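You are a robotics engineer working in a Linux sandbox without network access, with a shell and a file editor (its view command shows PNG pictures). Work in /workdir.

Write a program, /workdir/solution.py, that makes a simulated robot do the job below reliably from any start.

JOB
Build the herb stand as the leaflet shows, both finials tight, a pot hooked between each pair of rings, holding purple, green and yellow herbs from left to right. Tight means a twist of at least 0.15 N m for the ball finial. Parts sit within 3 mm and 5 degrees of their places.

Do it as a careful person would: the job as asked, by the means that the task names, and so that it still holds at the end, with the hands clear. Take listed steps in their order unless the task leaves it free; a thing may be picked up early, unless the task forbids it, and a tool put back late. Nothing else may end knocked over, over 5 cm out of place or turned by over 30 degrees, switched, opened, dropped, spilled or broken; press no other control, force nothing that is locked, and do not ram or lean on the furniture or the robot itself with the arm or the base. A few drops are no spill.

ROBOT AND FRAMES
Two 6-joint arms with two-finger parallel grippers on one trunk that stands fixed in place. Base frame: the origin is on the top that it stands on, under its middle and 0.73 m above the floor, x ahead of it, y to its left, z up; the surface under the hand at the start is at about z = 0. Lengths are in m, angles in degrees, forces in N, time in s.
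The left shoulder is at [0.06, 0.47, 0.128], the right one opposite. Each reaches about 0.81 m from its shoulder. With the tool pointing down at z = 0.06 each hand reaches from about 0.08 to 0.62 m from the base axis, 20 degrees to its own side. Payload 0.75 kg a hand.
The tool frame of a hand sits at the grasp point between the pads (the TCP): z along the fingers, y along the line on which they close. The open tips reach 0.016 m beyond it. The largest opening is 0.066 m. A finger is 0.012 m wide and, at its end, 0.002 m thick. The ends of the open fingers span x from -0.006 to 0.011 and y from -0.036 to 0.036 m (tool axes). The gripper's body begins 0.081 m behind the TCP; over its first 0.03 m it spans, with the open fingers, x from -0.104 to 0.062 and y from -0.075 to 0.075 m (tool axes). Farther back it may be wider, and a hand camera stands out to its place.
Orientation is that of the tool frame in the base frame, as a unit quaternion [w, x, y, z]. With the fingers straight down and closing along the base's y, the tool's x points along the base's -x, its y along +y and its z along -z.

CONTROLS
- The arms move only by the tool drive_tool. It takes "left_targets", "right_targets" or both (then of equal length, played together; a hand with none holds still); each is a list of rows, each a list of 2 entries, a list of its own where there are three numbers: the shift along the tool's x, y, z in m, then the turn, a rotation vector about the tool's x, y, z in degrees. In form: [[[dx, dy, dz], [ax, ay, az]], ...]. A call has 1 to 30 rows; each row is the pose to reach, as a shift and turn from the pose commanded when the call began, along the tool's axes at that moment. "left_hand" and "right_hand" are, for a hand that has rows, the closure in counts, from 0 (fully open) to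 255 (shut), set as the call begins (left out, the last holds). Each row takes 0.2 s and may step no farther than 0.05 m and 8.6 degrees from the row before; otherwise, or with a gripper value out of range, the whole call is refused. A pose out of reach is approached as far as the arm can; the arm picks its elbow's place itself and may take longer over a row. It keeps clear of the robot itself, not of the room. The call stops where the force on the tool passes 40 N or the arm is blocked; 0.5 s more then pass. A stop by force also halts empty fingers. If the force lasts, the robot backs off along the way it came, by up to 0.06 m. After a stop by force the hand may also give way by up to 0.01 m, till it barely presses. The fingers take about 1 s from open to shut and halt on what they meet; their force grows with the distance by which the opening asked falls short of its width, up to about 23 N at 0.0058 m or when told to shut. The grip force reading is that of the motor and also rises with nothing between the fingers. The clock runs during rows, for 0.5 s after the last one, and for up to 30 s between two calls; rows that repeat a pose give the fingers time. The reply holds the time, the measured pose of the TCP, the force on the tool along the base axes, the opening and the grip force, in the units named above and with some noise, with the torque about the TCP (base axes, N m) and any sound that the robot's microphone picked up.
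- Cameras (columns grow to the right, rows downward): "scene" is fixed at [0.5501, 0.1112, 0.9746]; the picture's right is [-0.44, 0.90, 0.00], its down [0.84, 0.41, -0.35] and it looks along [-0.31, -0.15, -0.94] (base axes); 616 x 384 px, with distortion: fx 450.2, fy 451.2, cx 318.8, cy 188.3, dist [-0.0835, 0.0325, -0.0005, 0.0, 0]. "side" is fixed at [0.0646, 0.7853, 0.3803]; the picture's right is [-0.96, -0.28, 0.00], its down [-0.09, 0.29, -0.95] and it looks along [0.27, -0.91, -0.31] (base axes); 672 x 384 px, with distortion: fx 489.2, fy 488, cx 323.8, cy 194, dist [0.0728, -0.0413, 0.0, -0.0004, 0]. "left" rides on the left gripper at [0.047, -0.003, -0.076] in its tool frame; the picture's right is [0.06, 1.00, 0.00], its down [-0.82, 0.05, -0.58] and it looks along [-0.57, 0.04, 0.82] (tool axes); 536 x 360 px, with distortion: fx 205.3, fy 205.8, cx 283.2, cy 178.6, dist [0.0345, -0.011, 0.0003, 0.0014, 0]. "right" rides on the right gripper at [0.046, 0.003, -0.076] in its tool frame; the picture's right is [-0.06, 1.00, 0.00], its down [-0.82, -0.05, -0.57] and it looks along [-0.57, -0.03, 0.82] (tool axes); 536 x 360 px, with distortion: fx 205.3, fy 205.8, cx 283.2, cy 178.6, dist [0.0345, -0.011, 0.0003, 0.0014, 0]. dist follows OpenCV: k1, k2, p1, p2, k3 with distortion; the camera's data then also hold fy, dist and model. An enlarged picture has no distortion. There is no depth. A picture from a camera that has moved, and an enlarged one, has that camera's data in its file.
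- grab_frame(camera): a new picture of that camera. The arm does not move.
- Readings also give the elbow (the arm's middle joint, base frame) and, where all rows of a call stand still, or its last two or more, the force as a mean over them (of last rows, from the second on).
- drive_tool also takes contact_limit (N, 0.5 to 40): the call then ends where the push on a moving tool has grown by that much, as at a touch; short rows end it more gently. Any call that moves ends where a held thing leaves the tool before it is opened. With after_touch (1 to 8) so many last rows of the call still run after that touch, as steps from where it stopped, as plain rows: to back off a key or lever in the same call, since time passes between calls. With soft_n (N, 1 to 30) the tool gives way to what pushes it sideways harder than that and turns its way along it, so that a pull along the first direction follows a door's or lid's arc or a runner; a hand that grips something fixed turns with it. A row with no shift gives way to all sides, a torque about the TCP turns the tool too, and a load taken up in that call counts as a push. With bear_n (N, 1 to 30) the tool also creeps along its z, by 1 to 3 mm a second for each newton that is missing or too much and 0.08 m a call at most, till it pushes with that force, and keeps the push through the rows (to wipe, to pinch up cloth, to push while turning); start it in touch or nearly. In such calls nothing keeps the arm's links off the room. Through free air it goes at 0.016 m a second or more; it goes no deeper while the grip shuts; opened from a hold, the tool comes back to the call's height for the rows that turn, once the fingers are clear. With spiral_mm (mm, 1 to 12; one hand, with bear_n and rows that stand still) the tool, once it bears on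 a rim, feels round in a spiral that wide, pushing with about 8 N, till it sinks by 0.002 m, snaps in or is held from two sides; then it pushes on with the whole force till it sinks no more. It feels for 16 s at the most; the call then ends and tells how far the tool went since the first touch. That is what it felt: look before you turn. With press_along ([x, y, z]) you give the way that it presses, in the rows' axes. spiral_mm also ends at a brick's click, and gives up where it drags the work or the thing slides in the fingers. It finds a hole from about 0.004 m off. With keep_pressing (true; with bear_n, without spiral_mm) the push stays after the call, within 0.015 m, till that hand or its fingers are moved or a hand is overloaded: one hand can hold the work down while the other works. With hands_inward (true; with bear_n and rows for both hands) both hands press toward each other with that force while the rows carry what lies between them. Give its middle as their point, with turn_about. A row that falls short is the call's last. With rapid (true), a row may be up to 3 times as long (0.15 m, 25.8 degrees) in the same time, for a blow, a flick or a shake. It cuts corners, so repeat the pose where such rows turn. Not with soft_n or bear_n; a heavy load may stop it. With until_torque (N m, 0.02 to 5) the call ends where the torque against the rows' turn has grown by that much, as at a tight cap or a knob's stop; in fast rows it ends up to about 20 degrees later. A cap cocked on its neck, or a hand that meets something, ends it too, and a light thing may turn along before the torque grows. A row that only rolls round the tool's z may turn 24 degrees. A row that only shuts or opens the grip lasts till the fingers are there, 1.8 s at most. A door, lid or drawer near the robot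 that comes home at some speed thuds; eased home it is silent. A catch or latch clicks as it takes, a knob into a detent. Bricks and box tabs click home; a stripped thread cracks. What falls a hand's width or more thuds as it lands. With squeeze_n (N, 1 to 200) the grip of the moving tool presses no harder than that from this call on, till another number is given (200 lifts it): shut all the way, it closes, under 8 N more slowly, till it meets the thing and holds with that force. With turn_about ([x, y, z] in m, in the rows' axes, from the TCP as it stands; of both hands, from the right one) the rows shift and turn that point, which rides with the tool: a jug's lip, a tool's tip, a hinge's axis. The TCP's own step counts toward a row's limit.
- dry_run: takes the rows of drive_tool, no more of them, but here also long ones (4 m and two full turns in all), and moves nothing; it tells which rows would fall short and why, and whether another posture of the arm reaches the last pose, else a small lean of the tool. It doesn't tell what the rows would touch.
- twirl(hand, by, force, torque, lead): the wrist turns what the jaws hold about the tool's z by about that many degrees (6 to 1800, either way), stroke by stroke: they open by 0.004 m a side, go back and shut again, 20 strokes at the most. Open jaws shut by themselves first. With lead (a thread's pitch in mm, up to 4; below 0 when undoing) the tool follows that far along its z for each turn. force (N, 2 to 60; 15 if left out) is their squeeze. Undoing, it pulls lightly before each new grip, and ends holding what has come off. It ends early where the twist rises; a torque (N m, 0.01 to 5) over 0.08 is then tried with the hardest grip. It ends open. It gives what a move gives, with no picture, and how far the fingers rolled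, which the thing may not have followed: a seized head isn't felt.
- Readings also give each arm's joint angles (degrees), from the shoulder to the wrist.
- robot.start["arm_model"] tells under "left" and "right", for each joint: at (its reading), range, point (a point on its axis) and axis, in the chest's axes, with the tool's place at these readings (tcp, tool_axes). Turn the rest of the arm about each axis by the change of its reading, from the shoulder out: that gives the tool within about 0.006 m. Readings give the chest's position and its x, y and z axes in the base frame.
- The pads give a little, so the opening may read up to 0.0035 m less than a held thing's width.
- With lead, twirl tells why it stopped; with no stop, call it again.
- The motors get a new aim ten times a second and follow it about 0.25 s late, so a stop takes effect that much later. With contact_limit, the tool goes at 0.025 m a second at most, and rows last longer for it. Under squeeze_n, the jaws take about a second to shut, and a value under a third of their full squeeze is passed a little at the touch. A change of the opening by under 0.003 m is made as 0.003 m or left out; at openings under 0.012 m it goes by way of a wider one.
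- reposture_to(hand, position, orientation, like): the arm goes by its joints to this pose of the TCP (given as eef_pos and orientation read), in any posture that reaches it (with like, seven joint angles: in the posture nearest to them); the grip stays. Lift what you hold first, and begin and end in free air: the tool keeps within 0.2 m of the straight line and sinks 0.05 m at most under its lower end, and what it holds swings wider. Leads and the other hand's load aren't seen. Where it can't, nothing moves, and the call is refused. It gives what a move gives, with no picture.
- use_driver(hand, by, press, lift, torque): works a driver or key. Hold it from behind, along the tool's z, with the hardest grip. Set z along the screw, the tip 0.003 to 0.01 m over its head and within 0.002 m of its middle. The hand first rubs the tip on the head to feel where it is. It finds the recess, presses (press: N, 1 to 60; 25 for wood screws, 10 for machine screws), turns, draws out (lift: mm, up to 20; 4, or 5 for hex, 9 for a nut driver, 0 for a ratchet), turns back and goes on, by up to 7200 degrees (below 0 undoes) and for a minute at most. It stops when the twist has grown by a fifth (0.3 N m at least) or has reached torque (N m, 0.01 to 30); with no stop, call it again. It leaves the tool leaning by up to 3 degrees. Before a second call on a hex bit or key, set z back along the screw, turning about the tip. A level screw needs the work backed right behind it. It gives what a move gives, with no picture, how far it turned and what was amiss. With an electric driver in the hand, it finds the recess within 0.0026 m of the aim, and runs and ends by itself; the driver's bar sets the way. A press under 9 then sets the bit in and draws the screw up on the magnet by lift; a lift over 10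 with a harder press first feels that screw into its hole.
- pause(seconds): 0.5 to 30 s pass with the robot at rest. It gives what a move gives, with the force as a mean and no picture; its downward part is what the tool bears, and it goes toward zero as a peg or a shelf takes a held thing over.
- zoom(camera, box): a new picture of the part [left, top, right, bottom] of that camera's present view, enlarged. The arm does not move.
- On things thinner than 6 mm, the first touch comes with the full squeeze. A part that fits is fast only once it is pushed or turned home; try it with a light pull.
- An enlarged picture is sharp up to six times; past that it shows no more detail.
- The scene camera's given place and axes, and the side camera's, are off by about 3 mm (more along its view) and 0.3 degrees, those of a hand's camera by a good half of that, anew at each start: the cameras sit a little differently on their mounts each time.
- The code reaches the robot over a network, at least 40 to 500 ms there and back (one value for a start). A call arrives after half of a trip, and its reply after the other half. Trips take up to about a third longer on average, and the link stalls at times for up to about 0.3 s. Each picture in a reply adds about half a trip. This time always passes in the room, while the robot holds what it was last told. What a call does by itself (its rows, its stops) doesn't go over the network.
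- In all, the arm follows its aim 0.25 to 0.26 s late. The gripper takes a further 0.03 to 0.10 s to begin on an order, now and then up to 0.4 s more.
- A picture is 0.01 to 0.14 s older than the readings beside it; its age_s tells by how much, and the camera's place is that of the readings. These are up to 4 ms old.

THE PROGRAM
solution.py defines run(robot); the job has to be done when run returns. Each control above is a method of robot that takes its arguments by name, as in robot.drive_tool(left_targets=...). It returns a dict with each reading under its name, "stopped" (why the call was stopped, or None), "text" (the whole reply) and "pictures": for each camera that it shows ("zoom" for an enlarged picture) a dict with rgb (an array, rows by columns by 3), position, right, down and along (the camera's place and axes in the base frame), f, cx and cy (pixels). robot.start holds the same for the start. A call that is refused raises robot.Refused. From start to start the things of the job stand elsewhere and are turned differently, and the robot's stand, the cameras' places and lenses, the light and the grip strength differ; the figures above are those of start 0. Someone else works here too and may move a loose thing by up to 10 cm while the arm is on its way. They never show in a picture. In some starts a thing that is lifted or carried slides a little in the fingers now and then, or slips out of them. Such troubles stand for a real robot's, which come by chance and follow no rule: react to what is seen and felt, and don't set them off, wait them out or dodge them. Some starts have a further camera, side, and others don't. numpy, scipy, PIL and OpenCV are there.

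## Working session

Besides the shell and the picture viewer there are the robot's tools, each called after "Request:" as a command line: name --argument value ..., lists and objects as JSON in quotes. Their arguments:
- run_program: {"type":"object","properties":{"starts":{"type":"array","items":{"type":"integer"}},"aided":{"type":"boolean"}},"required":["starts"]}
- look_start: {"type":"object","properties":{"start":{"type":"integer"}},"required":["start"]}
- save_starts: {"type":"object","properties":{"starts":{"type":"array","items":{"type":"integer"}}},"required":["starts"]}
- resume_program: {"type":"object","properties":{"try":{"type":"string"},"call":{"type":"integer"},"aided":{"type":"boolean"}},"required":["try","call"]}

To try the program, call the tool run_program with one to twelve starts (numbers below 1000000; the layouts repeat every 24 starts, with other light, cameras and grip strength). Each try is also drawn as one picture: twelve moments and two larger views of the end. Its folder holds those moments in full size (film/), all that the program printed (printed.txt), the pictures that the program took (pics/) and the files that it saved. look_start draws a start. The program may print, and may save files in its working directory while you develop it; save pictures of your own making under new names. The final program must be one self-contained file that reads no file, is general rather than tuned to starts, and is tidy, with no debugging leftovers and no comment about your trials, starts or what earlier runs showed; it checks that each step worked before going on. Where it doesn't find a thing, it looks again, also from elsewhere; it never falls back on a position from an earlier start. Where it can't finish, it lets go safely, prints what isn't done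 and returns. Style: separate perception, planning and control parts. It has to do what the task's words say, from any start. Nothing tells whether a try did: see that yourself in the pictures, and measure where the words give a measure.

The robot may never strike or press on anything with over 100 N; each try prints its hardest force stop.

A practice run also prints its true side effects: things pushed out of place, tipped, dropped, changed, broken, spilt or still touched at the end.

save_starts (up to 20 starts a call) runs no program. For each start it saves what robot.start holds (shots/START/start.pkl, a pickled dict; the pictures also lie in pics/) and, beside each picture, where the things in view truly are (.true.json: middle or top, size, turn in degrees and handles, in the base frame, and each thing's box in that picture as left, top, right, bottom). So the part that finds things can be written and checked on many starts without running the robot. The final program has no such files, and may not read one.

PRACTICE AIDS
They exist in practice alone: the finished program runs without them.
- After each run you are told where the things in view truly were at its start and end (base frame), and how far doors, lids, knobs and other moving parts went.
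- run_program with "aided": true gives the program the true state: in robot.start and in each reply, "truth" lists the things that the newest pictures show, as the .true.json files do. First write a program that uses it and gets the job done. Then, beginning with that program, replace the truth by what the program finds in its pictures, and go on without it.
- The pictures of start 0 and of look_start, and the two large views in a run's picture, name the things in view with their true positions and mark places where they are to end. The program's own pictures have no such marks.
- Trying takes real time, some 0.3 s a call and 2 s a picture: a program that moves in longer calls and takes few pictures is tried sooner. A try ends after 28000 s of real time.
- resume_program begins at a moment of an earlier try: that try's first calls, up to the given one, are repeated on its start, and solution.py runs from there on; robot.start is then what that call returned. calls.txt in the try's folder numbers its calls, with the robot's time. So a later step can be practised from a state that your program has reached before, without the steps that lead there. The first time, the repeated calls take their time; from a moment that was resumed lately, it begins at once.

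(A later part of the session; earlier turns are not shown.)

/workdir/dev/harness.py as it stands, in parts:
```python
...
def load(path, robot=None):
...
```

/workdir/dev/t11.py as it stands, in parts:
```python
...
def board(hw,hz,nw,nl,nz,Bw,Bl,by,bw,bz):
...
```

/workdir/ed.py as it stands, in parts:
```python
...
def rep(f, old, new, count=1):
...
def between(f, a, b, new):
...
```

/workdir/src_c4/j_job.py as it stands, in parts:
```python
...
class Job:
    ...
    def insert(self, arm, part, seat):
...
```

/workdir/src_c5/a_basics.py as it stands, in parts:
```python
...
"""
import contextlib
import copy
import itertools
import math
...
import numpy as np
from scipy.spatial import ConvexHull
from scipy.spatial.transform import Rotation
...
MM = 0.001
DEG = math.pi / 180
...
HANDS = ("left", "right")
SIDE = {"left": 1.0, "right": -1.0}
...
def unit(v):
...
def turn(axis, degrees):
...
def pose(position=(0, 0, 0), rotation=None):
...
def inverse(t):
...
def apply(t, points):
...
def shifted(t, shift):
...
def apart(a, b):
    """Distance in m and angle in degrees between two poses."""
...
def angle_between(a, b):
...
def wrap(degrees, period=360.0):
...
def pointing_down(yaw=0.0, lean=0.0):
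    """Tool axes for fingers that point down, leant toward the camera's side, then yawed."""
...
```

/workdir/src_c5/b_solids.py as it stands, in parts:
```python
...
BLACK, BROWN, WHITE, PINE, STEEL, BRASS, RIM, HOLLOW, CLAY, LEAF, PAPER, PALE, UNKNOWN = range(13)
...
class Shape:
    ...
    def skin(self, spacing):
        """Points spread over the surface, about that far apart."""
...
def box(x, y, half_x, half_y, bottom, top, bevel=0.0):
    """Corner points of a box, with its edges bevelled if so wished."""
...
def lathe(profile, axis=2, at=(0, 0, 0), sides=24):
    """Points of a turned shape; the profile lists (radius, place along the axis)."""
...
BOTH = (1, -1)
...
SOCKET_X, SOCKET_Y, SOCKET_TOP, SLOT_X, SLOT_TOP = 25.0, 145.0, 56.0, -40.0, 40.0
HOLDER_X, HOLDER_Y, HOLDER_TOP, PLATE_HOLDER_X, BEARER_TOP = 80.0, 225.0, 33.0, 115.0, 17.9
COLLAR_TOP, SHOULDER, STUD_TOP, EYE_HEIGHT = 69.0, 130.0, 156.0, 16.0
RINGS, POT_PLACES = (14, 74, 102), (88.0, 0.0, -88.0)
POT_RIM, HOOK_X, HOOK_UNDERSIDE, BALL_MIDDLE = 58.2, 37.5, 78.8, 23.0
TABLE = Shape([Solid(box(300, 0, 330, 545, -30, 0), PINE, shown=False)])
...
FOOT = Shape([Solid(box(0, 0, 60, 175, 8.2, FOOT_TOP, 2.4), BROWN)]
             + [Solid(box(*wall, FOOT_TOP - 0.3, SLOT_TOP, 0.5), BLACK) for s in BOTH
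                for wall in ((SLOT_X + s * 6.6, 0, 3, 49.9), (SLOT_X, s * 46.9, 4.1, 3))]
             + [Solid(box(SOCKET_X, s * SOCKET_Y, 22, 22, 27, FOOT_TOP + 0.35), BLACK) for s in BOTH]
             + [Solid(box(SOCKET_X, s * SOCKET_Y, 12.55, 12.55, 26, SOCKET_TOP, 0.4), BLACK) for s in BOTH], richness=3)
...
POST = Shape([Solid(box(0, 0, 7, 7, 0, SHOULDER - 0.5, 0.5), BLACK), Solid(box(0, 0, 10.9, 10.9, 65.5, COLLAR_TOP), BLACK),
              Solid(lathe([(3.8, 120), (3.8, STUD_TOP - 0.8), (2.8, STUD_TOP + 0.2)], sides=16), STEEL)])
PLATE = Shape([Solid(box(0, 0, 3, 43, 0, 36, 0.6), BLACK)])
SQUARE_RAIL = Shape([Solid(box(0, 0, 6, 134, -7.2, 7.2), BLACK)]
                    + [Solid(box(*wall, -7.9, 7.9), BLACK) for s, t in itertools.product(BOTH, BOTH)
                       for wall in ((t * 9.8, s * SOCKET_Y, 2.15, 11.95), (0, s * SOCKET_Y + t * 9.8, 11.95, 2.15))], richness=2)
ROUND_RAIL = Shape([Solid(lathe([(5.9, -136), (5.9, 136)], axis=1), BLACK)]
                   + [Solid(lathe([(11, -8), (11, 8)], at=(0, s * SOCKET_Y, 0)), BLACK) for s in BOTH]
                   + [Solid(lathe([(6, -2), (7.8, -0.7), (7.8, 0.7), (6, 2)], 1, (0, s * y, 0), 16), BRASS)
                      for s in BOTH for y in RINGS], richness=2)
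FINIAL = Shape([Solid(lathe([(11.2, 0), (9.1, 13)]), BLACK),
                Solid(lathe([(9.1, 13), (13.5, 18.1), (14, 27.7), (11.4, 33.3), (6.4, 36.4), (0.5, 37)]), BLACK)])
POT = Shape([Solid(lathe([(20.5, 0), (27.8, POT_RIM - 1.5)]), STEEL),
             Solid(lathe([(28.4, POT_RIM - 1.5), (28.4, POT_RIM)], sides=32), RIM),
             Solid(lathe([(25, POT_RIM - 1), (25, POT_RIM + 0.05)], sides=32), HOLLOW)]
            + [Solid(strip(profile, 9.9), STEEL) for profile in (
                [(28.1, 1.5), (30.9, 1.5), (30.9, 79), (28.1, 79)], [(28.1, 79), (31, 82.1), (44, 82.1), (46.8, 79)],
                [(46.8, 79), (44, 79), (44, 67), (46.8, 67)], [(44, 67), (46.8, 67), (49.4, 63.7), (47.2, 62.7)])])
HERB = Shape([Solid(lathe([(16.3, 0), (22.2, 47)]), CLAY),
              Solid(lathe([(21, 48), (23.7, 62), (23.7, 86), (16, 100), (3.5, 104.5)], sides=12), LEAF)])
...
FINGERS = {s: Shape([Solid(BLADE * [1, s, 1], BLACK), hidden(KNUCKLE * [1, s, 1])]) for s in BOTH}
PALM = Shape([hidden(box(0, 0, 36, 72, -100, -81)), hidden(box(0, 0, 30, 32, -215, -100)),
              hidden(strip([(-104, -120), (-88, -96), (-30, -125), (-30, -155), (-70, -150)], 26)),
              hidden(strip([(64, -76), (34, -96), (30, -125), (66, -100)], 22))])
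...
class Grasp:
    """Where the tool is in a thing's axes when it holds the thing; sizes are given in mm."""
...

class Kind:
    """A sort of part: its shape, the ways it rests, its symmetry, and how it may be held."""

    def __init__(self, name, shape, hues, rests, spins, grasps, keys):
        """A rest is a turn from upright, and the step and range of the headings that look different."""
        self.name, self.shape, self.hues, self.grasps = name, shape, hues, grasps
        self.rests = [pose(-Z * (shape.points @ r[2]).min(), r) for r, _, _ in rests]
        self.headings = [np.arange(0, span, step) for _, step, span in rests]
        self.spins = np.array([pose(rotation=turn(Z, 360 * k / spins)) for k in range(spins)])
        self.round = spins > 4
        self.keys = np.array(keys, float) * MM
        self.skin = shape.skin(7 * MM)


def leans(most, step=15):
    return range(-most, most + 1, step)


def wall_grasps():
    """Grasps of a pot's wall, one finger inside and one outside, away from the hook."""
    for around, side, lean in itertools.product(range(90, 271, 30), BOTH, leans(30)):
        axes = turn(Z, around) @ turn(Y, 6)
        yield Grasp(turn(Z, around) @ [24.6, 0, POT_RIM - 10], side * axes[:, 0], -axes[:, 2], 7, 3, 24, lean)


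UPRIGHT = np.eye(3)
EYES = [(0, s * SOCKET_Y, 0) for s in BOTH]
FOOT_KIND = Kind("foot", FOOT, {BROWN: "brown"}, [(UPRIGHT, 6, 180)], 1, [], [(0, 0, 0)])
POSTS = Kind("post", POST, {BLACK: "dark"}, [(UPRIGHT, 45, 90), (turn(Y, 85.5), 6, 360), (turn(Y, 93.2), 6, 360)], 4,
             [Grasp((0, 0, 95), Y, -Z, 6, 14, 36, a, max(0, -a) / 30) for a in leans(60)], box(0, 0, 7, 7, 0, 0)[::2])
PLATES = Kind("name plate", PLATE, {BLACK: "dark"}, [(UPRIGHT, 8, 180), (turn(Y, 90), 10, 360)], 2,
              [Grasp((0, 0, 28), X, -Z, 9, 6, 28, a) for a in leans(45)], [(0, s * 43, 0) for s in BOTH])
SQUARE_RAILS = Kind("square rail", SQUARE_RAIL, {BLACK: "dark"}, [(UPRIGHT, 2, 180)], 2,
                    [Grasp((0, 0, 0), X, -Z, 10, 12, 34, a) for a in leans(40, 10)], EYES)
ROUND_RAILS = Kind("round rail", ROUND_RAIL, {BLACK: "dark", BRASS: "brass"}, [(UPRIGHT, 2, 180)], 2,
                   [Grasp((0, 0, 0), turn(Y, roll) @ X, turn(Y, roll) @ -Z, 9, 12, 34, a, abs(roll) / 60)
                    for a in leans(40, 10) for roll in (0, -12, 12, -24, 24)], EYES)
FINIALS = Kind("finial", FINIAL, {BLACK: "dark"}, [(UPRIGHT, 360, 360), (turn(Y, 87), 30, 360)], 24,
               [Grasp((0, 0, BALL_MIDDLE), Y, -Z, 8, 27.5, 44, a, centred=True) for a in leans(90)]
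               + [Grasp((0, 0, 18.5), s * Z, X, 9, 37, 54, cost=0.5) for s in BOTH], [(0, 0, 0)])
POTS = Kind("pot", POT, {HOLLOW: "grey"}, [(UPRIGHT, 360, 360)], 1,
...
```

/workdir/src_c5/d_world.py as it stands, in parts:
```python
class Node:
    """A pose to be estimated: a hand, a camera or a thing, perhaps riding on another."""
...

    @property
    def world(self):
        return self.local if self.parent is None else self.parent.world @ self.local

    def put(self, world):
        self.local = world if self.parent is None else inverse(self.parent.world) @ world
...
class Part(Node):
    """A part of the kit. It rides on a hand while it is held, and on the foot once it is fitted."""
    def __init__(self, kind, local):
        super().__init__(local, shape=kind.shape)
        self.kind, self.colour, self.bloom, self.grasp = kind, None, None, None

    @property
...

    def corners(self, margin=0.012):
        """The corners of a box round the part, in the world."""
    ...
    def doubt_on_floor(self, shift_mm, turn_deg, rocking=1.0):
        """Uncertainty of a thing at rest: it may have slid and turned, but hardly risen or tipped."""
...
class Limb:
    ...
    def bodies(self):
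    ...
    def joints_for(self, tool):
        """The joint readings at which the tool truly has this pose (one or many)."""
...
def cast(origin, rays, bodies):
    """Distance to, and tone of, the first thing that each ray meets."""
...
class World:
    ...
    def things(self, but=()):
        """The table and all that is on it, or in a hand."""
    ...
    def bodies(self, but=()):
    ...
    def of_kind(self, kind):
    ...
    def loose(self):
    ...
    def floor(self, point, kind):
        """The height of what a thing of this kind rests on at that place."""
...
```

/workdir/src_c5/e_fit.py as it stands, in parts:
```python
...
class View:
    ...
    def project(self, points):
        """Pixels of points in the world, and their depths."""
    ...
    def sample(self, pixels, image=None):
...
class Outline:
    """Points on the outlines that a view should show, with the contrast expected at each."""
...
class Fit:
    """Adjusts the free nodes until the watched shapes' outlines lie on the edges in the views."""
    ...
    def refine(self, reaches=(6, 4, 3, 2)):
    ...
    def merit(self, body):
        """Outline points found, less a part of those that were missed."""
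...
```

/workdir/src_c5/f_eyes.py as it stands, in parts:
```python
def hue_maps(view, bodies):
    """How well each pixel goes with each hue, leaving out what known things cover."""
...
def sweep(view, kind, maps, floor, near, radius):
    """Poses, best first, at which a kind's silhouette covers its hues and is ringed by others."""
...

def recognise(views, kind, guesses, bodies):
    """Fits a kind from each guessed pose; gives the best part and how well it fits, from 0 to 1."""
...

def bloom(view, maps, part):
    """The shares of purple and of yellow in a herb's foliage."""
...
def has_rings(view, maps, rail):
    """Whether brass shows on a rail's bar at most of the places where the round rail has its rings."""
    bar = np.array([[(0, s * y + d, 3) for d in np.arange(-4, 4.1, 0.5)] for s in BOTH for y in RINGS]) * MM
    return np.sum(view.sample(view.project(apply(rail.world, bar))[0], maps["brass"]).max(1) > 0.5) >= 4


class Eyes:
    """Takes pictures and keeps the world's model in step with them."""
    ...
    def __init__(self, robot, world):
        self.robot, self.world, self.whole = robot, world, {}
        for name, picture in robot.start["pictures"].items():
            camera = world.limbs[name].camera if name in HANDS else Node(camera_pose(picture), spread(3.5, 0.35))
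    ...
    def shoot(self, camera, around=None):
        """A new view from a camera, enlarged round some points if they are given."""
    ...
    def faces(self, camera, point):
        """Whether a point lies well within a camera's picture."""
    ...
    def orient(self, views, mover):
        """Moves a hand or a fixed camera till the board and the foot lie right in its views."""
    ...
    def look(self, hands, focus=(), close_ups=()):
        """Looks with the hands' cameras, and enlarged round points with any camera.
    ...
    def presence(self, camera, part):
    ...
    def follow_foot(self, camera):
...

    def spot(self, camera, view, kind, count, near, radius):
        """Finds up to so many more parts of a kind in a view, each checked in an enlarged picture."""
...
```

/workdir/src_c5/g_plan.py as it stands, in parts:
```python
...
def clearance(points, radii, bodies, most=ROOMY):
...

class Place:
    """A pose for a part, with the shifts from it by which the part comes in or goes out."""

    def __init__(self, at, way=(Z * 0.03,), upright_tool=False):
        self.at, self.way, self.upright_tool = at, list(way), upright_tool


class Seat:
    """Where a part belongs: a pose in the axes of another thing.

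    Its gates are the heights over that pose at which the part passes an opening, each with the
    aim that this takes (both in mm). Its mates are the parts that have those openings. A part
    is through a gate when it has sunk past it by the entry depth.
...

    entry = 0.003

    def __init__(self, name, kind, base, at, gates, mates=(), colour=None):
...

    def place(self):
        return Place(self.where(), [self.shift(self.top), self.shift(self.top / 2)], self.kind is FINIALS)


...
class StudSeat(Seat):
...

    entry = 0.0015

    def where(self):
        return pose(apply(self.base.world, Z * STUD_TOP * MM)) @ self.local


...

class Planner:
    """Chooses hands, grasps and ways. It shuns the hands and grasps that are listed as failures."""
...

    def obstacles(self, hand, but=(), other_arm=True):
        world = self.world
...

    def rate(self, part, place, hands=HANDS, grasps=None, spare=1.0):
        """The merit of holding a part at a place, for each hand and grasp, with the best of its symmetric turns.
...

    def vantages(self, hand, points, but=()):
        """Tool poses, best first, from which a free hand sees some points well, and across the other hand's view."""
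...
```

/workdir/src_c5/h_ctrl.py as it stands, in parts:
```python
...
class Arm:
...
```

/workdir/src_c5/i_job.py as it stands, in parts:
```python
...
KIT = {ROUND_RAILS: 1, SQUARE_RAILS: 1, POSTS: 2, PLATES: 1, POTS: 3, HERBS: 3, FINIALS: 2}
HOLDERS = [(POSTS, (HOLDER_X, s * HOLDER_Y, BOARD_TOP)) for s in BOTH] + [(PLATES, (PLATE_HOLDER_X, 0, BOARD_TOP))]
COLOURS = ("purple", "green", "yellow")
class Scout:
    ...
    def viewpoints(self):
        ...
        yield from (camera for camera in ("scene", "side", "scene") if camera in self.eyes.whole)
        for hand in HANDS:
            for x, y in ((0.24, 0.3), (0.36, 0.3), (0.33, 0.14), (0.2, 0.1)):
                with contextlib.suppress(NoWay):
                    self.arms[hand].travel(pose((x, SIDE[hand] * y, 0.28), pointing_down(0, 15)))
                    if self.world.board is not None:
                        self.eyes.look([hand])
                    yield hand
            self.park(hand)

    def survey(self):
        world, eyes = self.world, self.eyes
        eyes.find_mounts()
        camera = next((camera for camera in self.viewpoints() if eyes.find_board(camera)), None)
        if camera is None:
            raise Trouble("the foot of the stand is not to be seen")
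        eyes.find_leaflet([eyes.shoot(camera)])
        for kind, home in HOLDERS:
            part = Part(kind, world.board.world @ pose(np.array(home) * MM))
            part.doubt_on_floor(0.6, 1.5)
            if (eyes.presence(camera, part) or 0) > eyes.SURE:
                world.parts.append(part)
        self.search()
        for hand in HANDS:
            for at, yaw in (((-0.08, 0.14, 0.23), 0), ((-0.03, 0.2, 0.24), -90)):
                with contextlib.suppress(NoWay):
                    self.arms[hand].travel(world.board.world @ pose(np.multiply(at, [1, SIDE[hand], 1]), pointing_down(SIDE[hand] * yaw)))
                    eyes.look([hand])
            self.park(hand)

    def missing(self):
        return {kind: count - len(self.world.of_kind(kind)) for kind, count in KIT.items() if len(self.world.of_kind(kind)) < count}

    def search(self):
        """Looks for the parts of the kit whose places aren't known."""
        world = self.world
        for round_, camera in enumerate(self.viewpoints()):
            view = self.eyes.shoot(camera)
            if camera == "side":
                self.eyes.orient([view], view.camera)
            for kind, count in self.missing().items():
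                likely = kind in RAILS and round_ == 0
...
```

```bash
cd /workdir && grep -an -B14 -A3 "left the tool" runs/024_start7/dev.txt | cut -c1-230 | head -40; cat dev/t25.py
```

```text
89-   sink 3.0 went 5.2 F [0.6, -0.9, 1.7]
90-   [207] look l d0.6/0.14 r d0.6/0.14 marks 0.82 | name plate 0.96/204 d0.3/0.3 E(-0.4 0.4 0.5 t0/1)
91-   gate True [-6.66 -6.36]
92-   sink 6.0 went 5.4 F [0.0, 0.1, 2.8]
93-   [214] look l d0.2/0.12 r d0.7/0.10 marks 0.84 | name plate 0.99/171 d0.7/1.0 E(0.3 1.2 -0.3 t1/0)
94-   SEATED True [ 0.43 -0.62 -0.34 -0.41  0.46 -0.85]
95-=== step 4 square rail at call 215 t 263.0
96-   [217] foot [-0.3  0.6  0. ] r[ 0.  -0.  -0.1] scene says [ 0.1 -0.1  0. ] r[ 0. -0. -0.] 1.00
97-ROUTE square rail at [215.  12.  25.] tilt 1: ('left', 3, 'direct')
98-   [230] look l d2.2/0.35 marks 0.88 | square rail 0.93/187 d2.4/0.2 E(-0.1 -3.3 -1.1 t1/0)
99-   [233] look l d1.0/0.09 marks 0.87 | square rail 0.96/163 d0.3/0.3 E(-0.1 -3.6 -1.2 t0/0)
100-   settle 2.1/3.9 -> 0.98/1.1 in 5
101-   gripped 11.5 24.4
102-   [241] look l d0.3/0.15 marks 0.89 | square rail 0.99/139 d1.2/0.3 E(-0.6 -4.1 -1.5 t1/1)
103:   [242] drive_tool: heard: thud | stopped in row 7 (left hand): the held thing left the tool; the commanded pose is now the measured one
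104-square rail: the square rail has left the left hand
105-   [244] foot [0. 1. 0.] r[ 0. -0.  0.] scene says [0.1 0.  0. ] r[ 0. -0. -0.] 1.00
106-   [255] recognise square rail 0.40 [199.  14.  25.] tilt 1 head -177
"""t25.py RUN a b hand key: compact readings"""
import pickle,sys,numpy as np
log=pickle.load(open(f'/workdir/runs/{sys.argv[1]}/log.pkl','rb'))
a,b=int(sys.argv[2]),int(sys.argv[3]); h=sys.argv[4]; key=sys.argv[5] if len(sys.argv)>5 else '@'
for n,name,kw,r in log:
    if a<=n<=b:
        T=[(np.round(np.array(t['centre'])*1000).astype(int).tolist(),t.get('tilt'),t.get('yaw')) for t in (r.get('truth') or []) if key in t['name']]
        if name=='drive_tool':
            k=[k for k in kw if 'targets' in k][0]; last=kw[k][-1]
            print(n,k[0],len(kw[k]),np.round(np.array(last[0])*1000,1).tolist(),np.round(last[1],1).tolist(),{a:b for a,b in kw.items() if a!=k} or '','->',np.round(np.array(r[h+'_eef_pos'])*1000,1).tolist(),'F',r[h+'_ft_force'],'T',r[h+'_torque'],'gap',r[h+'_finger_gap'],'q6',r[h+'_joint angles'][6],(r['stopped'] or '')[:60])
        elif T and name=='grab_frame' or (T and os.environ.get('Z') if (os:=__import__('os')) else 0): print(n,name,kw.get('camera'),T)
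```

```bash
cd /workdir && python3 dev/t25.py 024_start7 238 245 left "square rail"; python3 - <<'E'
import pickle,numpy as np
log=pickle.load(open('/workdir/runs/024_start7/log.pkl','rb'))
for n,name,kw,r in log:
    if n==242: print(np.round(np.array([x[0] for x in kw['left_targets']])*1000))
E
```

```text
238 l 5 [-0.5, 0.8, 0.1] [0.0, 0.0, 0.0]  -> [209.0, 8.4, 38.7] F [-1.0, 1.5, 1.6] T [0.15, -0.03, -0.01] gap 0.0341 q6 -22.4 
239 l 5 [-0.0, 0.0, -0.0] [-0.0, -0.0, 0.0] {'left_hand': 255, 'squeeze_n': 200} -> [209.6, 7.4, 38.6] F [0.3, -1.8, 5.7] T [0.24, 0.01, -0.02] gap 0.0115 q6 -22.5 
240 l 5 [-9.9, -1.4, -40.1] [-0.4, -1.2, 0.0]  -> [207.9, 11.0, 61.6] F [0.3, -1.3, -5.0] T [-0.12, -0.02, 0.03] gap 0.0115 q6 -22.1 
241 grab_frame left [([213, 20, 49], 1, -90.0)]
242 l 16 [-31.6, 113.9, -158.8] [-0.4, -1.5, 2.5]  -> [206.8, 12.4, 228.9] F [1.4, -5.5, 1.9] T [0.1, 0.0, 0.01] gap 0.0 q6 -20.4 stopped in row 7 (left hand): the held thing left the tool; 
243 l 19 [410.7, 122.8, -174.5] [-10.3, 2.9, -88.7] {'left_hand': 0} -> [337.0, 450.9, 307.6] F [3.7, -1.5, 2.3] T [-0.04, -0.14, -0.01] gap 0.0658 q6 0.7 
[[  -5.   -2.  -26.]
 [ -10.   -3.  -51.]
 [ -15.   -5.  -76.]
 [ -20.   -7. -102.]
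 [ -24.   -8. -127.]
 [ -29.  -10. -152.]
 [ -32.  -10. -159.]
 [ -34.  -10. -166.]
 [ -38.   15. -166.]
 [ -40.   40. -166.]
 [ -40.   65. -166.]
 [ -38.   90. -165.]
 [ -36.  105. -165.]
 [ -35.  115. -165.]
 [ -33.  114. -165.]
 [ -32.  114. -159.]]
```

```bash
cd /workdir && rm -rf src_c6 && cp -r src src_c6 && cat > /tmp/e1.py <<'E'
import sys; sys.path.insert(0,'/workdir')
from ed import *
between('b','class Kind:',None,'''class Kind:
    """A sort of part: its shape, the ways it rests, its symmetry, and how it may be held."""

    def __init__(self, name, shape, hues, rests, spins, grasps, keys, likenesses=()):
        """A rest is a turn from upright, and the step and range of the headings that look different.

        The likenesses are turns that leave the silhouette much the same.
        """
        self.name, self.shape, self.hues, self.grasps = name, shape, hues, grasps
        self.rests = [pose(-Z * (shape.points @ r[2]).min(), r) for r, _, _ in rests]
        self.headings = [np.arange(0, span, step) for _, step, span in rests]
        self.spins = np.array([pose(rotation=turn(Z, 360 * k / spins)) for k in range(spins)])
        self.round = spins > 4
        self.keys = np.array(keys, float) * MM
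        self.likenesses = [pose(rotation=r) for r in likenesses]
        self.skin = shape.skin(7 * MM)


def leans(most, step=15):
    return range(-most, most + 1, step)


def lying_on(down):
    """The turn that brings a direction in a thing's axes to point down."""
    return turn(np.cross(down, -Z), angle_between(down, -Z))


def wall_grasps():
    """Grasps of a pot's wall, one finger inside and one outside, away from the hook."""
    for around, side, lean in itertools.product(range(90, 271, 30), BOTH, leans(45)):
        if abs(lean) < 45 or abs(around - 180) != 30:
            axes = turn(Z, around) @ turn(Y, 6)
            yield Grasp(turn(Z, around) @ [24.6, 0, POT_RIM - 10], side * axes[:, 0], -axes[:, 2], 7, 3, 24, lean, abs(lean) / 30)


def bar_grasps(rolls, width, along=0, cost=0.0):
    """Grasps of a rail's bar from sides that are rolled about its length; a deep one holds better."""
    for roll, lean, depth in itertools.product(rolls, leans(40, 10), (6, 10)):
        if depth == 10 or abs(lean) <= 20:
            yield Grasp((0, along, 0), turn(Y, roll) @ X, turn(Y, roll) @ -Z, depth, width, 34, lean,
                        cost + abs(wrap(roll, 90)) / 60 + 0.6 * (depth == 10))


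def edge_grasps():
    """Grasps of a plate that lies flat, across its height and near one end, with just the tips of the fingers."""
    for s, t, lean in itertools.product(BOTH, BOTH, leans(30)):
        yield Grasp((0, s * 28, 18), t * Z, X, 17.1 - (1.7 - 5 * math.sin(abs(lean) * DEG)) / math.cos(lean * DEG), 36, 52, lean, abs(lean) / 30)


UPRIGHT = np.eye(3)
EYES = [(0, s * SOCKET_Y, 0) for s in BOTH]
FOOT_KIND = Kind("foot", FOOT, {BROWN: "brown"}, [(UPRIGHT, 6, 180)], 1, [], [(0, 0, 0)])
POSTS = Kind("post", POST, {BLACK: "dark"}, [(UPRIGHT, 45, 90), (turn(Y, 85.5), 6, 360), (turn(Y, 93.2), 6, 360)], 4,
             [Grasp((0, 0, 95), Y, -Z, 6, 14, 36, a, max(0, -a) / 30) for a in leans(60)], box(0, 0, 7, 7, 0, 0)[::2])
PLATES = Kind("name plate", PLATE, {BLACK: "dark"}, [(UPRIGHT, 360, 0), (turn(Y, 90), 10, 180)], 2,
              [Grasp((0, 0, 28), X, -Z, 9, 6, 28, a) for a in leans(45)] + list(edge_grasps()), [(0, s * 43, 0) for s in BOTH])
SQUARE_RAILS = Kind("square rail", SQUARE_RAIL, {BLACK: "dark"}, [(UPRIGHT, 2, 180)], 2,
                    [*bar_grasps([0], 12), *(g for s in BOTH for g in bar_grasps((90, -90), 16, s * 30))], EYES,
                    [UPRIGHT, turn(Y, 90)])
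ROUND_RAILS = Kind("round rail", ROUND_RAIL, {BLACK: "dark", BRASS: "brass"}, [(UPRIGHT, 2, 180)], 2,
                   [*bar_grasps(leans(24, 12), 12), *(g for s in BOTH for g in bar_grasps((60, 85, -60, -85), 12, s * 36))], EYES,
                   [turn(Y, roll) for roll in range(-80, 81, 20)])
FINIALS = Kind("finial", FINIAL, {BLACK: "dark"}, [(UPRIGHT, 360, 360), (turn(Y, 87), 30, 360)], 24,
               [Grasp((0, 0, BALL_MIDDLE), Y, -Z, 8, 27.5, 44, a, centred=True) for a in leans(90)]
               + [Grasp((0, 0, 18.5), s * Z, X, 9, 37, 54, cost=0.5) for s in BOTH], [(0, 0, 0)])
POTS = Kind("pot", POT, {HOLLOW: "grey"}, [(UPRIGHT, 360, 360)], 1, list(wall_grasps()), [(HOOK_X, s * 10, 65) for s in BOTH],
            [turn(Z, a) for a in range(0, 360, 20)])
HERBS = Kind("herb", HERB, {CLAY: "dark", LEAF: "leaf"}, [(UPRIGHT, 360, 360), (turn(Y, 86), 20, 360)], 24,
             [Grasp((0, 0, 74), Y, -Z, 6, 43, 64, a, 1.0 if 0 < a < 60 else 0.0) for a in leans(90)], [(0, 0, 0)])
RAILS = (SQUARE_RAILS, ROUND_RAILS)
''')
E
python3 /tmp/e1.py; grep -n "Grasp\b" src/*.py | head -3
```

```text
src/b_solids.py:144:class Grasp:
src/b_solids.py:191:            yield Grasp(turn(Z, around) @ [24.6, 0, POT_RIM - 10], side * axes[:, 0], -axes[:, 2], 7, 3, 24, lean, abs(lean) / 30)
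src/b_solids.py:198:            yield Grasp((0, along, 0), turn(Y, roll) @ X, turn(Y, roll) @ -Z, depth, width, 34, lean,
```

```bash
cd /workdir && cat > /tmp/e2.py <<'E'
import sys; sys.path.insert(0,'/workdir')
from ed import *
rep('a','import contextlib\nimport copy\n','import collections\nimport contextlib\n')
rep('a','from scipy.spatial import ConvexHull','from scipy.optimize import linprog\nfrom scipy.spatial import ConvexHull')
rep('b','def bar_grasps(rolls, width, along=0, cost=0.0):','def bar_grasps(rolls, width, along=0):')
rep('b','''            yield Grasp((0, along, 0), turn(Y, roll) @ X, turn(Y, roll) @ -Z, depth, width, 34, lean,
                        cost + abs(wrap(roll, 90)) / 60 + 0.6 * (depth == 10))''','''            cost = abs(wrap(roll, 90)) / 60 + 0.3 * (depth == 10)
            yield Grasp((0, along, 0), turn(Y, roll) @ X, turn(Y, roll) @ -Z, depth, width, 34, lean, cost)''')
rep('b','16, s * 30))]','16, s * 28))]')
rep('b','12, s * 36))]','12, s * 28))]')

# ---- world
rep('d','''        self.kind, self.colour, self.bloom, self.grasp = kind, None, None, None
''','''        self.kind, self.tight = kind, False
        self.colour = self.bloom = self.grasp = self.spotter = None
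''')
rep('d','''    def corners(self, margin=0.012):''','''    @property
    def upright(self):
        return self.world[2, 2] > 0.9

    def corners(self, margin=0.012):''')
open('src/d_world.py','a').write('''
    def lay(self, kind, placed, eye):
        """The pose in which a long thing lies on what is under it, and which looks from the eye much like a given one."""
        shape, middle = kind.shape, apply(placed, kind.shape.middle)
        along = unit(placed[:3, np.argmax(shape.high - shape.low)] * [1, 1, 0])
        points = np.concatenate([np.linspace(a, b, 2 + int(np.linalg.norm(b - a) / 0.002)) for a, b in apply(placed, shape.edge_ends)])
        sky, ground = middle + Z * 50, np.inf
        below = [self.table, self.board, self.foot] + [part for part in self.loose() if part.kind in RAILS]
        for side in (X, -X, Y, -Y):
            rays = unit(points + 0.003 * side - sky)
            ground = np.minimum(ground, np.maximum(sky[2] + cast(sky, rays, below)[0] * rays[:, 2], 0))
        levers = np.c_[np.ones(len(points)), (points - middle) @ along]
        lift, pitch = linprog([1, 0], -levers, points[:, 2] - ground, bounds=[(None, None), (-0.4, 0.4)]).x
        lifted = middle + (eye - middle) * lift / (eye - middle)[2]
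        return pose(lifted, turn(np.cross(along, Z), pitch / DEG)) @ pose(-middle) @ placed
''')

# ---- eyes
between('f','def recognise(','def bloom(','''def best_fit(view, kind, guesses, bodies):
    """Fits a kind from each guessed pose; gives the best part and how well it fits, from 0 to 1."""
    best, best_merit, matched, expected = None, -np.inf, 0, 1
    for guess in guesses:
        part = Part(kind, guess)
        part.doubt_on_floor(4, 3 if kind in RAILS else 12, rocking=2)
        fit = Fit([view], bodies + [part], [part], [part]).search(draws=600).refine((5, 3, 2))
        if fit.expected.get(part, 0) >= 15 and fit.merit(part) > best_merit:
            best, best_merit, matched, expected = part, fit.merit(part), fit.matched[part], fit.expected[part]
    unhidden = 0 if best is None else len(Outline(view, [Node(np.eye(4), shape=TABLE), best], [best]).points)
    return best, matched / max(expected, 0.7 * unhidden)


def recognise(view, kind, guesses, world):
    """The part that fits a view best, from guessed poses and then from the poses that look like the best of them."""
    part, share = best_fit(view, kind, guesses, world.bodies())
    if part is None or share < 0.25:
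        return part, share
    others = [part.local @ likeness for likeness in kind.likenesses]
    if kind in RAILS or (kind in (POSTS, PLATES) and not part.upright):
        others = [world.lay(kind, other, view.camera.world[:3, 3]) for other in others or [part.local]]
    return best_fit(view, kind, [part.local] + others, world.bodies()) if others else (part, share)


''')
rep('f','''class Eyes:''','''def lettered_side_up(view, plate):
    """The pose of a plate that lies flat, with its top toward the edge to which the lettering is nearer."""
    def brightness(placed):
        face = [(3 * np.sign(placed[2, 0]), y, z) for y in np.arange(-32, 32, 0.5) for z in range(21, 30, 2)]
        return view.sample(view.project(apply(placed, np.array(face) * MM))[0]).mean()

    return max((plate.world, plate.world @ pose(2 * PLATE.middle, turn(X, 180))), key=brightness)


class Eyes:''')
rep('f','''        self.robot, self.world, self.whole = robot, world, {}
''','''        self.robot, self.world, self.whole, self.disproved = robot, world, {}, []
''')
between('f','    def spot(',None,'''    def doubted(self, camera, kind, placed):
        """Whether this camera has reported such a part there before, and a closer look did not bear it out."""
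        return any(part.spotter == camera and part.kind is kind and np.linalg.norm(part.middle - apply(placed, kind.shape.middle)) < 0.01
                   for part in self.disproved)

    def spot(self, camera, view, kind, count, near, radius):
        """Finds up to so many more parts of a kind in a view, each checked in an enlarged picture."""
        world, tries = self.world, count + 5

        def possible(placed, overlap):
            solid = clearance(apply(placed, kind.skin)[None], 0.0, world.things([world.table]))[0] < -overlap
            return not solid and not self.doubted(camera, kind, placed)

        guesses = [guess for _, guess in sweep(view, kind, hue_maps(view, world.bodies()), world.floor, near, radius)]
        while guesses and count and tries:
            middle, tries = apply(guesses[0], kind.shape.middle), tries - 1
            here = [np.linalg.norm((apply(g, kind.shape.middle) - middle)[:2]) < 0.025 for g in guesses]
            rivals, guesses = list(itertools.compress(guesses, here))[:2], [g for g, h in zip(guesses, here) if not h]
            points = apply(rivals[0], kind.shape.points)
            close = self.shoot(camera, np.concatenate([points, middle + np.kron([[1], [-1]], np.eye(3)) * 0.05]))
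            maps = hue_maps(close, world.bodies())
            rivals += [g for _, g in sweep(close, kind, maps, world.floor, middle, 0.02 if kind in RAILS else 0.035)[:3]]
            part, share = recognise(close, kind, rivals, world)
            if share < self.SURE or not possible(part.world, 0.005):
                continue
            if kind in RAILS and has_rings(close, maps, part) != (kind is ROUND_RAILS):
                continue
            if kind is PLATES:
                part.put(lettered_side_up(close, part))
            part.spotter, part.bloom = camera, bloom(close, maps, part) if kind is HERBS else None
            world.parts.append(part)
            count -= 1
            guesses = [g for g in guesses if clearance(apply(g, kind.shape.middle)[None], 0.0, [part]) > 0.012]
''')
rep('f','''        def possible(placed, overlap):
            solid = clearance(apply(placed, kind.skin)[None], 0.0, world.things([world.table]))[0] < -overlap
            return not solid and not self.doubted(camera, kind, placed)

''','')
rep('f','''            if share < self.SURE or not possible(part.world, 0.005):
                continue
''','''            if share < self.SURE or self.doubted(camera, part):
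                continue
            if clearance(apply(part.world, kind.skin)[None], 0.0, world.things([world.table]))[0] < -0.0045:
                continue
''')
between('f','    def doubted(','    def spot(','''    def doubted(self, camera, part):
        """Whether this camera has reported such a part there before, and a closer look did not bear it out."""
        return any(old.spotter == camera and old.kind is part.kind and np.linalg.norm(old.middle - part.middle) < 0.008
                   for old in self.disproved)

''')
rep('f','''    bar = np.array([[(0, s * y + d, 3) for d in np.arange(-4, 4.1, 0.5)] for s in BOTH for y in RINGS]) * MM
    return np.sum(view.sample(view.project(apply(rail.world, bar))[0], maps["brass"]).max(1) > 0.5) >= 4''',
'''    bar = np.array([[(0, s * y + d, 0) for d in np.arange(-4, 4.1, 0.5)] for s in BOTH for y in RINGS]) * MM
    return np.sum(view.sample(view.project(apply(rail.world, bar) + Z * 0.003)[0], maps["brass"]).max(1) > 0.5) >= 4''')

# ---- planner
between('g','class Place:','class Seat:','''class Place:
    """A pose for a part, with the shifts from it by which the part comes in or goes out.

    With less to spare, holds nearer to the joints' limits and to other things will do there.
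    The tilt limits how far the tool is from pointing down, the slope how far its closing line is from level.
    """

    def __init__(self, at, way=(Z * 0.03,), spare=1.0, tilt=78, slope=27):
        self.at, self.way, self.spare, self.tilt, self.slope = at, list(way), spare, tilt, slope


''')
rep('g','''    def place(self):
        return Place(self.where(), [self.shift(self.top), self.shift(self.top / 2)], self.kind is FINIALS)
''','''    def takes(self, part):
        return part.kind is self.kind and part.colour == self.colour

    def near(self, part):
        return self.takes(part) and np.linalg.norm((part.world - self.where())[:2, 3]) < 0.02 and self.height(part).min() > -0.015

    def place(self, spare=1.0):
        return Place(self.where(), [self.shift(self.top), self.shift(self.top / 2)], spare, self.tilt)
''')
rep('g','''    entry = 0.003
''','''    entry, tilt = 0.003, 78
''')
rep('g','''    entry = 0.0015

    def where(self):
        return pose(apply(self.base.world, Z * STUD_TOP * MM)) @ self.local
''','''    entry, tilt = 0.0015, 5

    def where(self):
        return pose(apply(self.base.world, Z * STUD_TOP * MM)) @ self.local

    def holds(self, part):
        return part.tight and super().holds(part)
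''')
between('g','class Planner:','    def obstacles(','''Rating = collections.namedtuple("Rating", "cost spin")
Leg = collections.namedtuple("Leg", "cost hold place taker", defaults=[None])


def cheapest(legs):
    return min(legs, key=lambda leg: leg.cost, default=None)


class Planner:
    """Chooses holds, each a hand and a grasp, and ways. It shuns a hold at a place where it has failed."""

    REGRASP = 1.5

    def __init__(self, world):
        self.world, self.failures = world, []

''')
between('g','    def rate(','    def vantages(','''    def rate(self, part, place, holds=None):
        """The cost of holding a part at a place, for each hold that will do there, with the best of the part's symmetric turns.

        The hold that the part is in counts as it really is, and needs nothing to spare.
        """
        kind, rated = part.kind, {}
        for hand, grasp in itertools.product(HANDS, kind.grasps) if holds is None else holds:
            limb, obstacles = self.world.limbs[hand], self.obstacles(hand, [part], other_arm=False)
            actual = limb.held is part and grasp is part.grasp
            tools = place.at @ kind.spins @ (inverse(part.local) if actual else grasp.tool)
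            spare = 0 if actual else place.spare
            tilt, slope = np.arccos(np.clip(-tools[:, 2, 2], -1, 1)) / DEG, np.arcsin(np.minimum(np.abs(tools[:, 2, 1]), 1)) / DEG
            left = np.flatnonzero((tilt < min(place.tilt, 78 - 10 * spare)) & (slope < place.slope + 5 * actual))
            slack, clear = np.full(len(tools), 15.0), np.full(len(tools), 0.012)
            back = standoff(kind, grasp)
            for station in [tools] + [tools @ pose(-Z * d) for d in (back, back / 2)] + [pose(shift) @ tools for shift in place.way]:
                if len(left):
                    s, c = self.room(hand, station[left], grasp.opening, obstacles)
                    slack[left], clear[left] = np.minimum(slack[left], s), np.minimum(clear[left], c)
                    left = left[(s > 2.5 * spare) & (c > 0.003 * (spare - 1))]
            if len(left):
                cost = (tilt / 45) ** 2 + (limb.joints_for(tools)[:, 5] / 240) ** 2 + grasp.cost
                cost += np.interp(slack, [0, 7, 15], [3.5, 0.5, 0]) + 1 - clear / 0.012
                cost += sum(0.5 + (g is grasp) for (h, g), at in self.failures if h == hand and apart(at, place.at)[0] < 0.03)
                best = left[np.argmin(cost[left])]
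                rated[hand, grasp] = Rating(cost[best], kind.spins[best])
        return rated

    def spin_for(self, part, place, hold):
        """The best of a part's symmetric turns for a hold at a place; None if none will do."""
        rated = self.rate(part, place, [hold])
        return rated[hold].spin if rated else None

    def free_spots(self, part):
        """Spots where a part can be put down, those with the most room first: a few in the middle, and a few on each side."""
        world = self.world
        grid = itertools.product((-0.26, -0.22, -0.18, -0.145, -0.12, -0.1, -0.05, 0, 0.05, 0.11), np.arange(-0.45, 0.46, 0.05), [0])
        spots = apply(world.board.world, list(grid))
        floors = np.array([[world.floor(at + 0.04 * d, POTS) for d in (X, -X, Y, -Y)] for at in spots])
        spots[:, 2] = floors[:, 0]
        others, aside = world.things([part, world.table, world.board]), spots[:, 1] - world.board.world[1, 3]
        low = clearance(spots[:, None] + Z * 0.012 + lathe([(24, 0)], sides=10) * MM, 0.0, others + [world.board], 0.004)
        wide = clearance(spots[:, None] + Z * 0.04, 0.0, others, 0.12)
        around = clearance(spots[:, None] + Z * 0.15, 0.0, others, 0.2)
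        free = (np.ptp(floors, axis=1) == 0) & (floors[:, 0] < 0.01) & (low > 0.0035) & (wide > 0.055) & (spots[:, 0] > 0.06)
        zones, kept = np.digitize(aside, [-0.17, 0.17]), []
        for k in np.argsort(0.15 * np.abs(aside) - wide - 0.5 * around):
            full = sum(zones[j] == zones[k] for j in kept) >= (3 if zones[k] == 1 else 2)
            if free[k] and not full and all(np.linalg.norm(spots[k] - spots[j]) > 0.06 for j in kept):
                kept.append(k)
        return spots[kept]

    def relays(self, part, rest):
        """Places on the free spots where a part rests in a given way."""
        kind, others = part.kind, self.world.things([part, self.world.table])
        yaws = [0] if kind.round and rest[2, 2] > 0.9 else range(0, 360, 45)
        for at, yaw in itertools.product(self.free_spots(part), yaws):
            turned = pose(rotation=turn(Z, yaw)) @ rest
            placed = shifted(turned, at - apply(turned, kind.shape.middle) * [1, 1, 0])
            if clearance(apply(placed, kind.skin)[None] + Z * 0.004, 0.0, others)[0] > 0.003:
                yield Place(placed)

    def resting_places(self, part):
        """Where a held part can be set aside: a rail on its bearers, other parts on a free spot."""
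        if part.kind not in RAILS:
            for rest in part.kind.rests:
                yield from self.relays(part, rest)
            return
        for roll, x in itertools.product((0, 90, -90), (-0.154, -0.096, -0.125)):
            placed = self.world.board.world @ pose((x, 0, BEARER_TOP * MM + 0.006), turn(Y, roll))
            if clearance(apply(placed, part.kind.skin)[None], 0.0, self.world.loose())[0] > 0.01:
                yield Place(placed)

    def route(self, part, here, goal):
        """The first leg of the best way to a goal, for a part that starts in one of the holds rated in here; None if there is none."""
        direct = [Leg(here[hold].cost + rating.cost, hold, goal) for hold, rating in self.rate(part, goal, here).items()]
        if not here or (direct and cheapest(direct).cost < 2.5 * self.REGRASP):
            return cheapest(direct)
        detours = self.hand_overs if part.kind in (PLATES, *RAILS) else self.stopovers
        return cheapest(direct + list(detours(part, here, self.rate(part, goal))))

    def stopovers(self, part, here, there):
        """Legs to places where a part is put down for a new grasp; one that lies may have to be turned round first."""
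        def link(a, b):
            return cheapest(Leg(a[hold].cost + b[hold].cost, hold, None) for hold in a if hold in b)

        stops = [(there, 0.0)] if there else []
        for rest in part.kind.rests[:2]:
            legs, onward, stops = [], stops, []
            for place in self.relays(part, rest) if onward else ():
                rated = self.rate(part, place)
                rests = [leg.cost + cost + self.REGRASP for later, cost in onward if (leg := link(rated, later))]
                if rests:
                    stops.append((rated, min(rests)))
                    if first := link(here, rated):
                        legs.append(Leg(first.cost + min(rests), first.hold, place))
            if legs:
                return legs
        return []

    def hand_overs(self, part, here, there):
        """Legs to places in the air where the other hand takes a part over."""
        for x, z, roll in itertools.product((-0.11, -0.06), (0.16, 0.22), (-45, 45, -25, 25)):
            place = Place(self.world.board.world @ pose((x, 0, z), turn(Y, roll)), slope=55)
            givers, takers = self.rate(part, place, here), self.rate(part, place, there)
            for (hand, grasp), given in givers.items():
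                tool = place.at @ given.spin @ (inverse(part.local) if part.grasp else grasp.tool)
                giver = [Node(tool @ pose(Y * s * grasp.opening / 2), shape=FINGERS[s]) for s in BOTH] + [Node(tool, shape=PALM)]
                for taker, taken in takers.items():
                    if taker[0] != hand:
                        tools = place.at @ taken.spin @ taker[1].tool @ [pose(-Z * d) for d in (0, 0.03)]
                        clear = self.room(taker[0], tools, taker[1].opening, giver, 0.02)[1].min()
                        cost = here[hand, grasp].cost + given.cost + taken.cost + there[taker].cost + self.REGRASP
                        if clear > 0.004:
                            yield Leg(cost + 3 * (1 - clear / 0.02), (hand, grasp), place, taker)

''')

# ---- scout
between('i','KIT = ','HOLDERS =','KIT = {ROUND_RAILS: 1, SQUARE_RAILS: 1, POTS: 3, HERBS: 3, POSTS: 2, PLATES: 1, FINIALS: 2}\n')
between('i','        for kind, home in HOLDERS:',None,'''        for hand in HANDS:
            for at, yaw in (((-0.08, 0.14, 0.23), 0), ((-0.03, 0.2, 0.24), -90)):
                with contextlib.suppress(NoWay):
                    self.arms[hand].travel(world.board.world @ pose(np.multiply(at, [1, SIDE[hand], 1]), pointing_down(SIDE[hand] * yaw)))
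                    eyes.look([hand])
                    self.check_holders(hand)
            self.park(hand)
        self.search()

    def missing(self):
        return {kind: count - len(self.world.of_kind(kind)) for kind, count in KIT.items() if len(self.world.of_kind(kind)) < count}

    def check_holders(self, camera):
        """Looks whether missing parts stand in the board's holders."""
        world, eyes = self.world, self.eyes
        for kind, home in HOLDERS:
            part = Part(kind, world.board.world @ pose(np.array(home) * MM))
            part.spotter = camera
            known = any(np.linalg.norm(other.middle - part.middle) < 0.02 for other in world.of_kind(kind))
            if kind in self.missing() and not known and eyes.faces(camera, part.middle) and not eyes.doubted(camera, part):
                part.doubt_on_floor(0.6, 1.5)
                if (eyes.presence(camera, part) or 0) > 0.7:
                    world.parts.append(part)

    def search(self):
        """Looks for the parts of the kit whose places aren't known."""
        world = self.world
        for round_, camera in enumerate(self.viewpoints()):
            view = self.eyes.shoot(camera)
            if camera == "side":
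                self.eyes.orient([view], view.camera)
            self.check_holders(camera)
            for kind, count in self.missing().items():
                likely = kind in RAILS and round_ == 0
                near = apply(world.board.world, (-0.125 if likely else 0, 0, 0))
                self.eyes.spot(camera, view, kind, count, near, 0.15 if likely else 0.7)
            if not self.missing():
                break
        else:
            self.eyes.disproved.clear()
        self.park_both()
        herbs = [herb for herb in world.of_kind(HERBS) if herb.colour is None]
        left = [colour for colour in COLOURS if colour not in [herb.colour for herb in world.of_kind(HERBS)]]
        names = max(itertools.permutations(left, len(herbs)), key=lambda order: sum(h.bloom.get(c, 0.1) for h, c in zip(herbs, order)))
        for herb, colour in zip(herbs, names):
            herb.colour = colour

    def review(self, seat):
        """With the arms parked, checks that the foot and the loose parts are still where they were, and looks for those that aren't.

        A post or plate that stands, and a part that is at its seat, show too little from above to be judged.
        """
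        self.park_both()
        self.eyes.follow_foot("scene")
        for part in self.world.loose():
            if not seat.near(part) and not (part.kind in (POSTS, PLATES) and part.upright):
                part.doubt_on_floor(2, 1 if part.kind in RAILS else 4, 2)
                share = self.eyes.presence("scene", part)
                if share is not None and share < 0.45:
                    self.world.parts.remove(part)
        if self.missing():
            self.search()

    def confirm(self, part):
        """Has the nearer hand take a close look at a part."""
        hand = "left" if part.middle[1] > 0 else "right"
        if self.watch(hand, part.corners(), [part]):
            part.doubt_on_floor(2.5, 1 if part.kind in RAILS else 4, 2)
            if part not in self.eyes.look([hand], [part], [(hand, part.corners())]):
                raise Lost(part, "is not where it seemed to be")
            self.park(hand)
''')
E
python3 /tmp/e2.py
```

```text
(no output)
```

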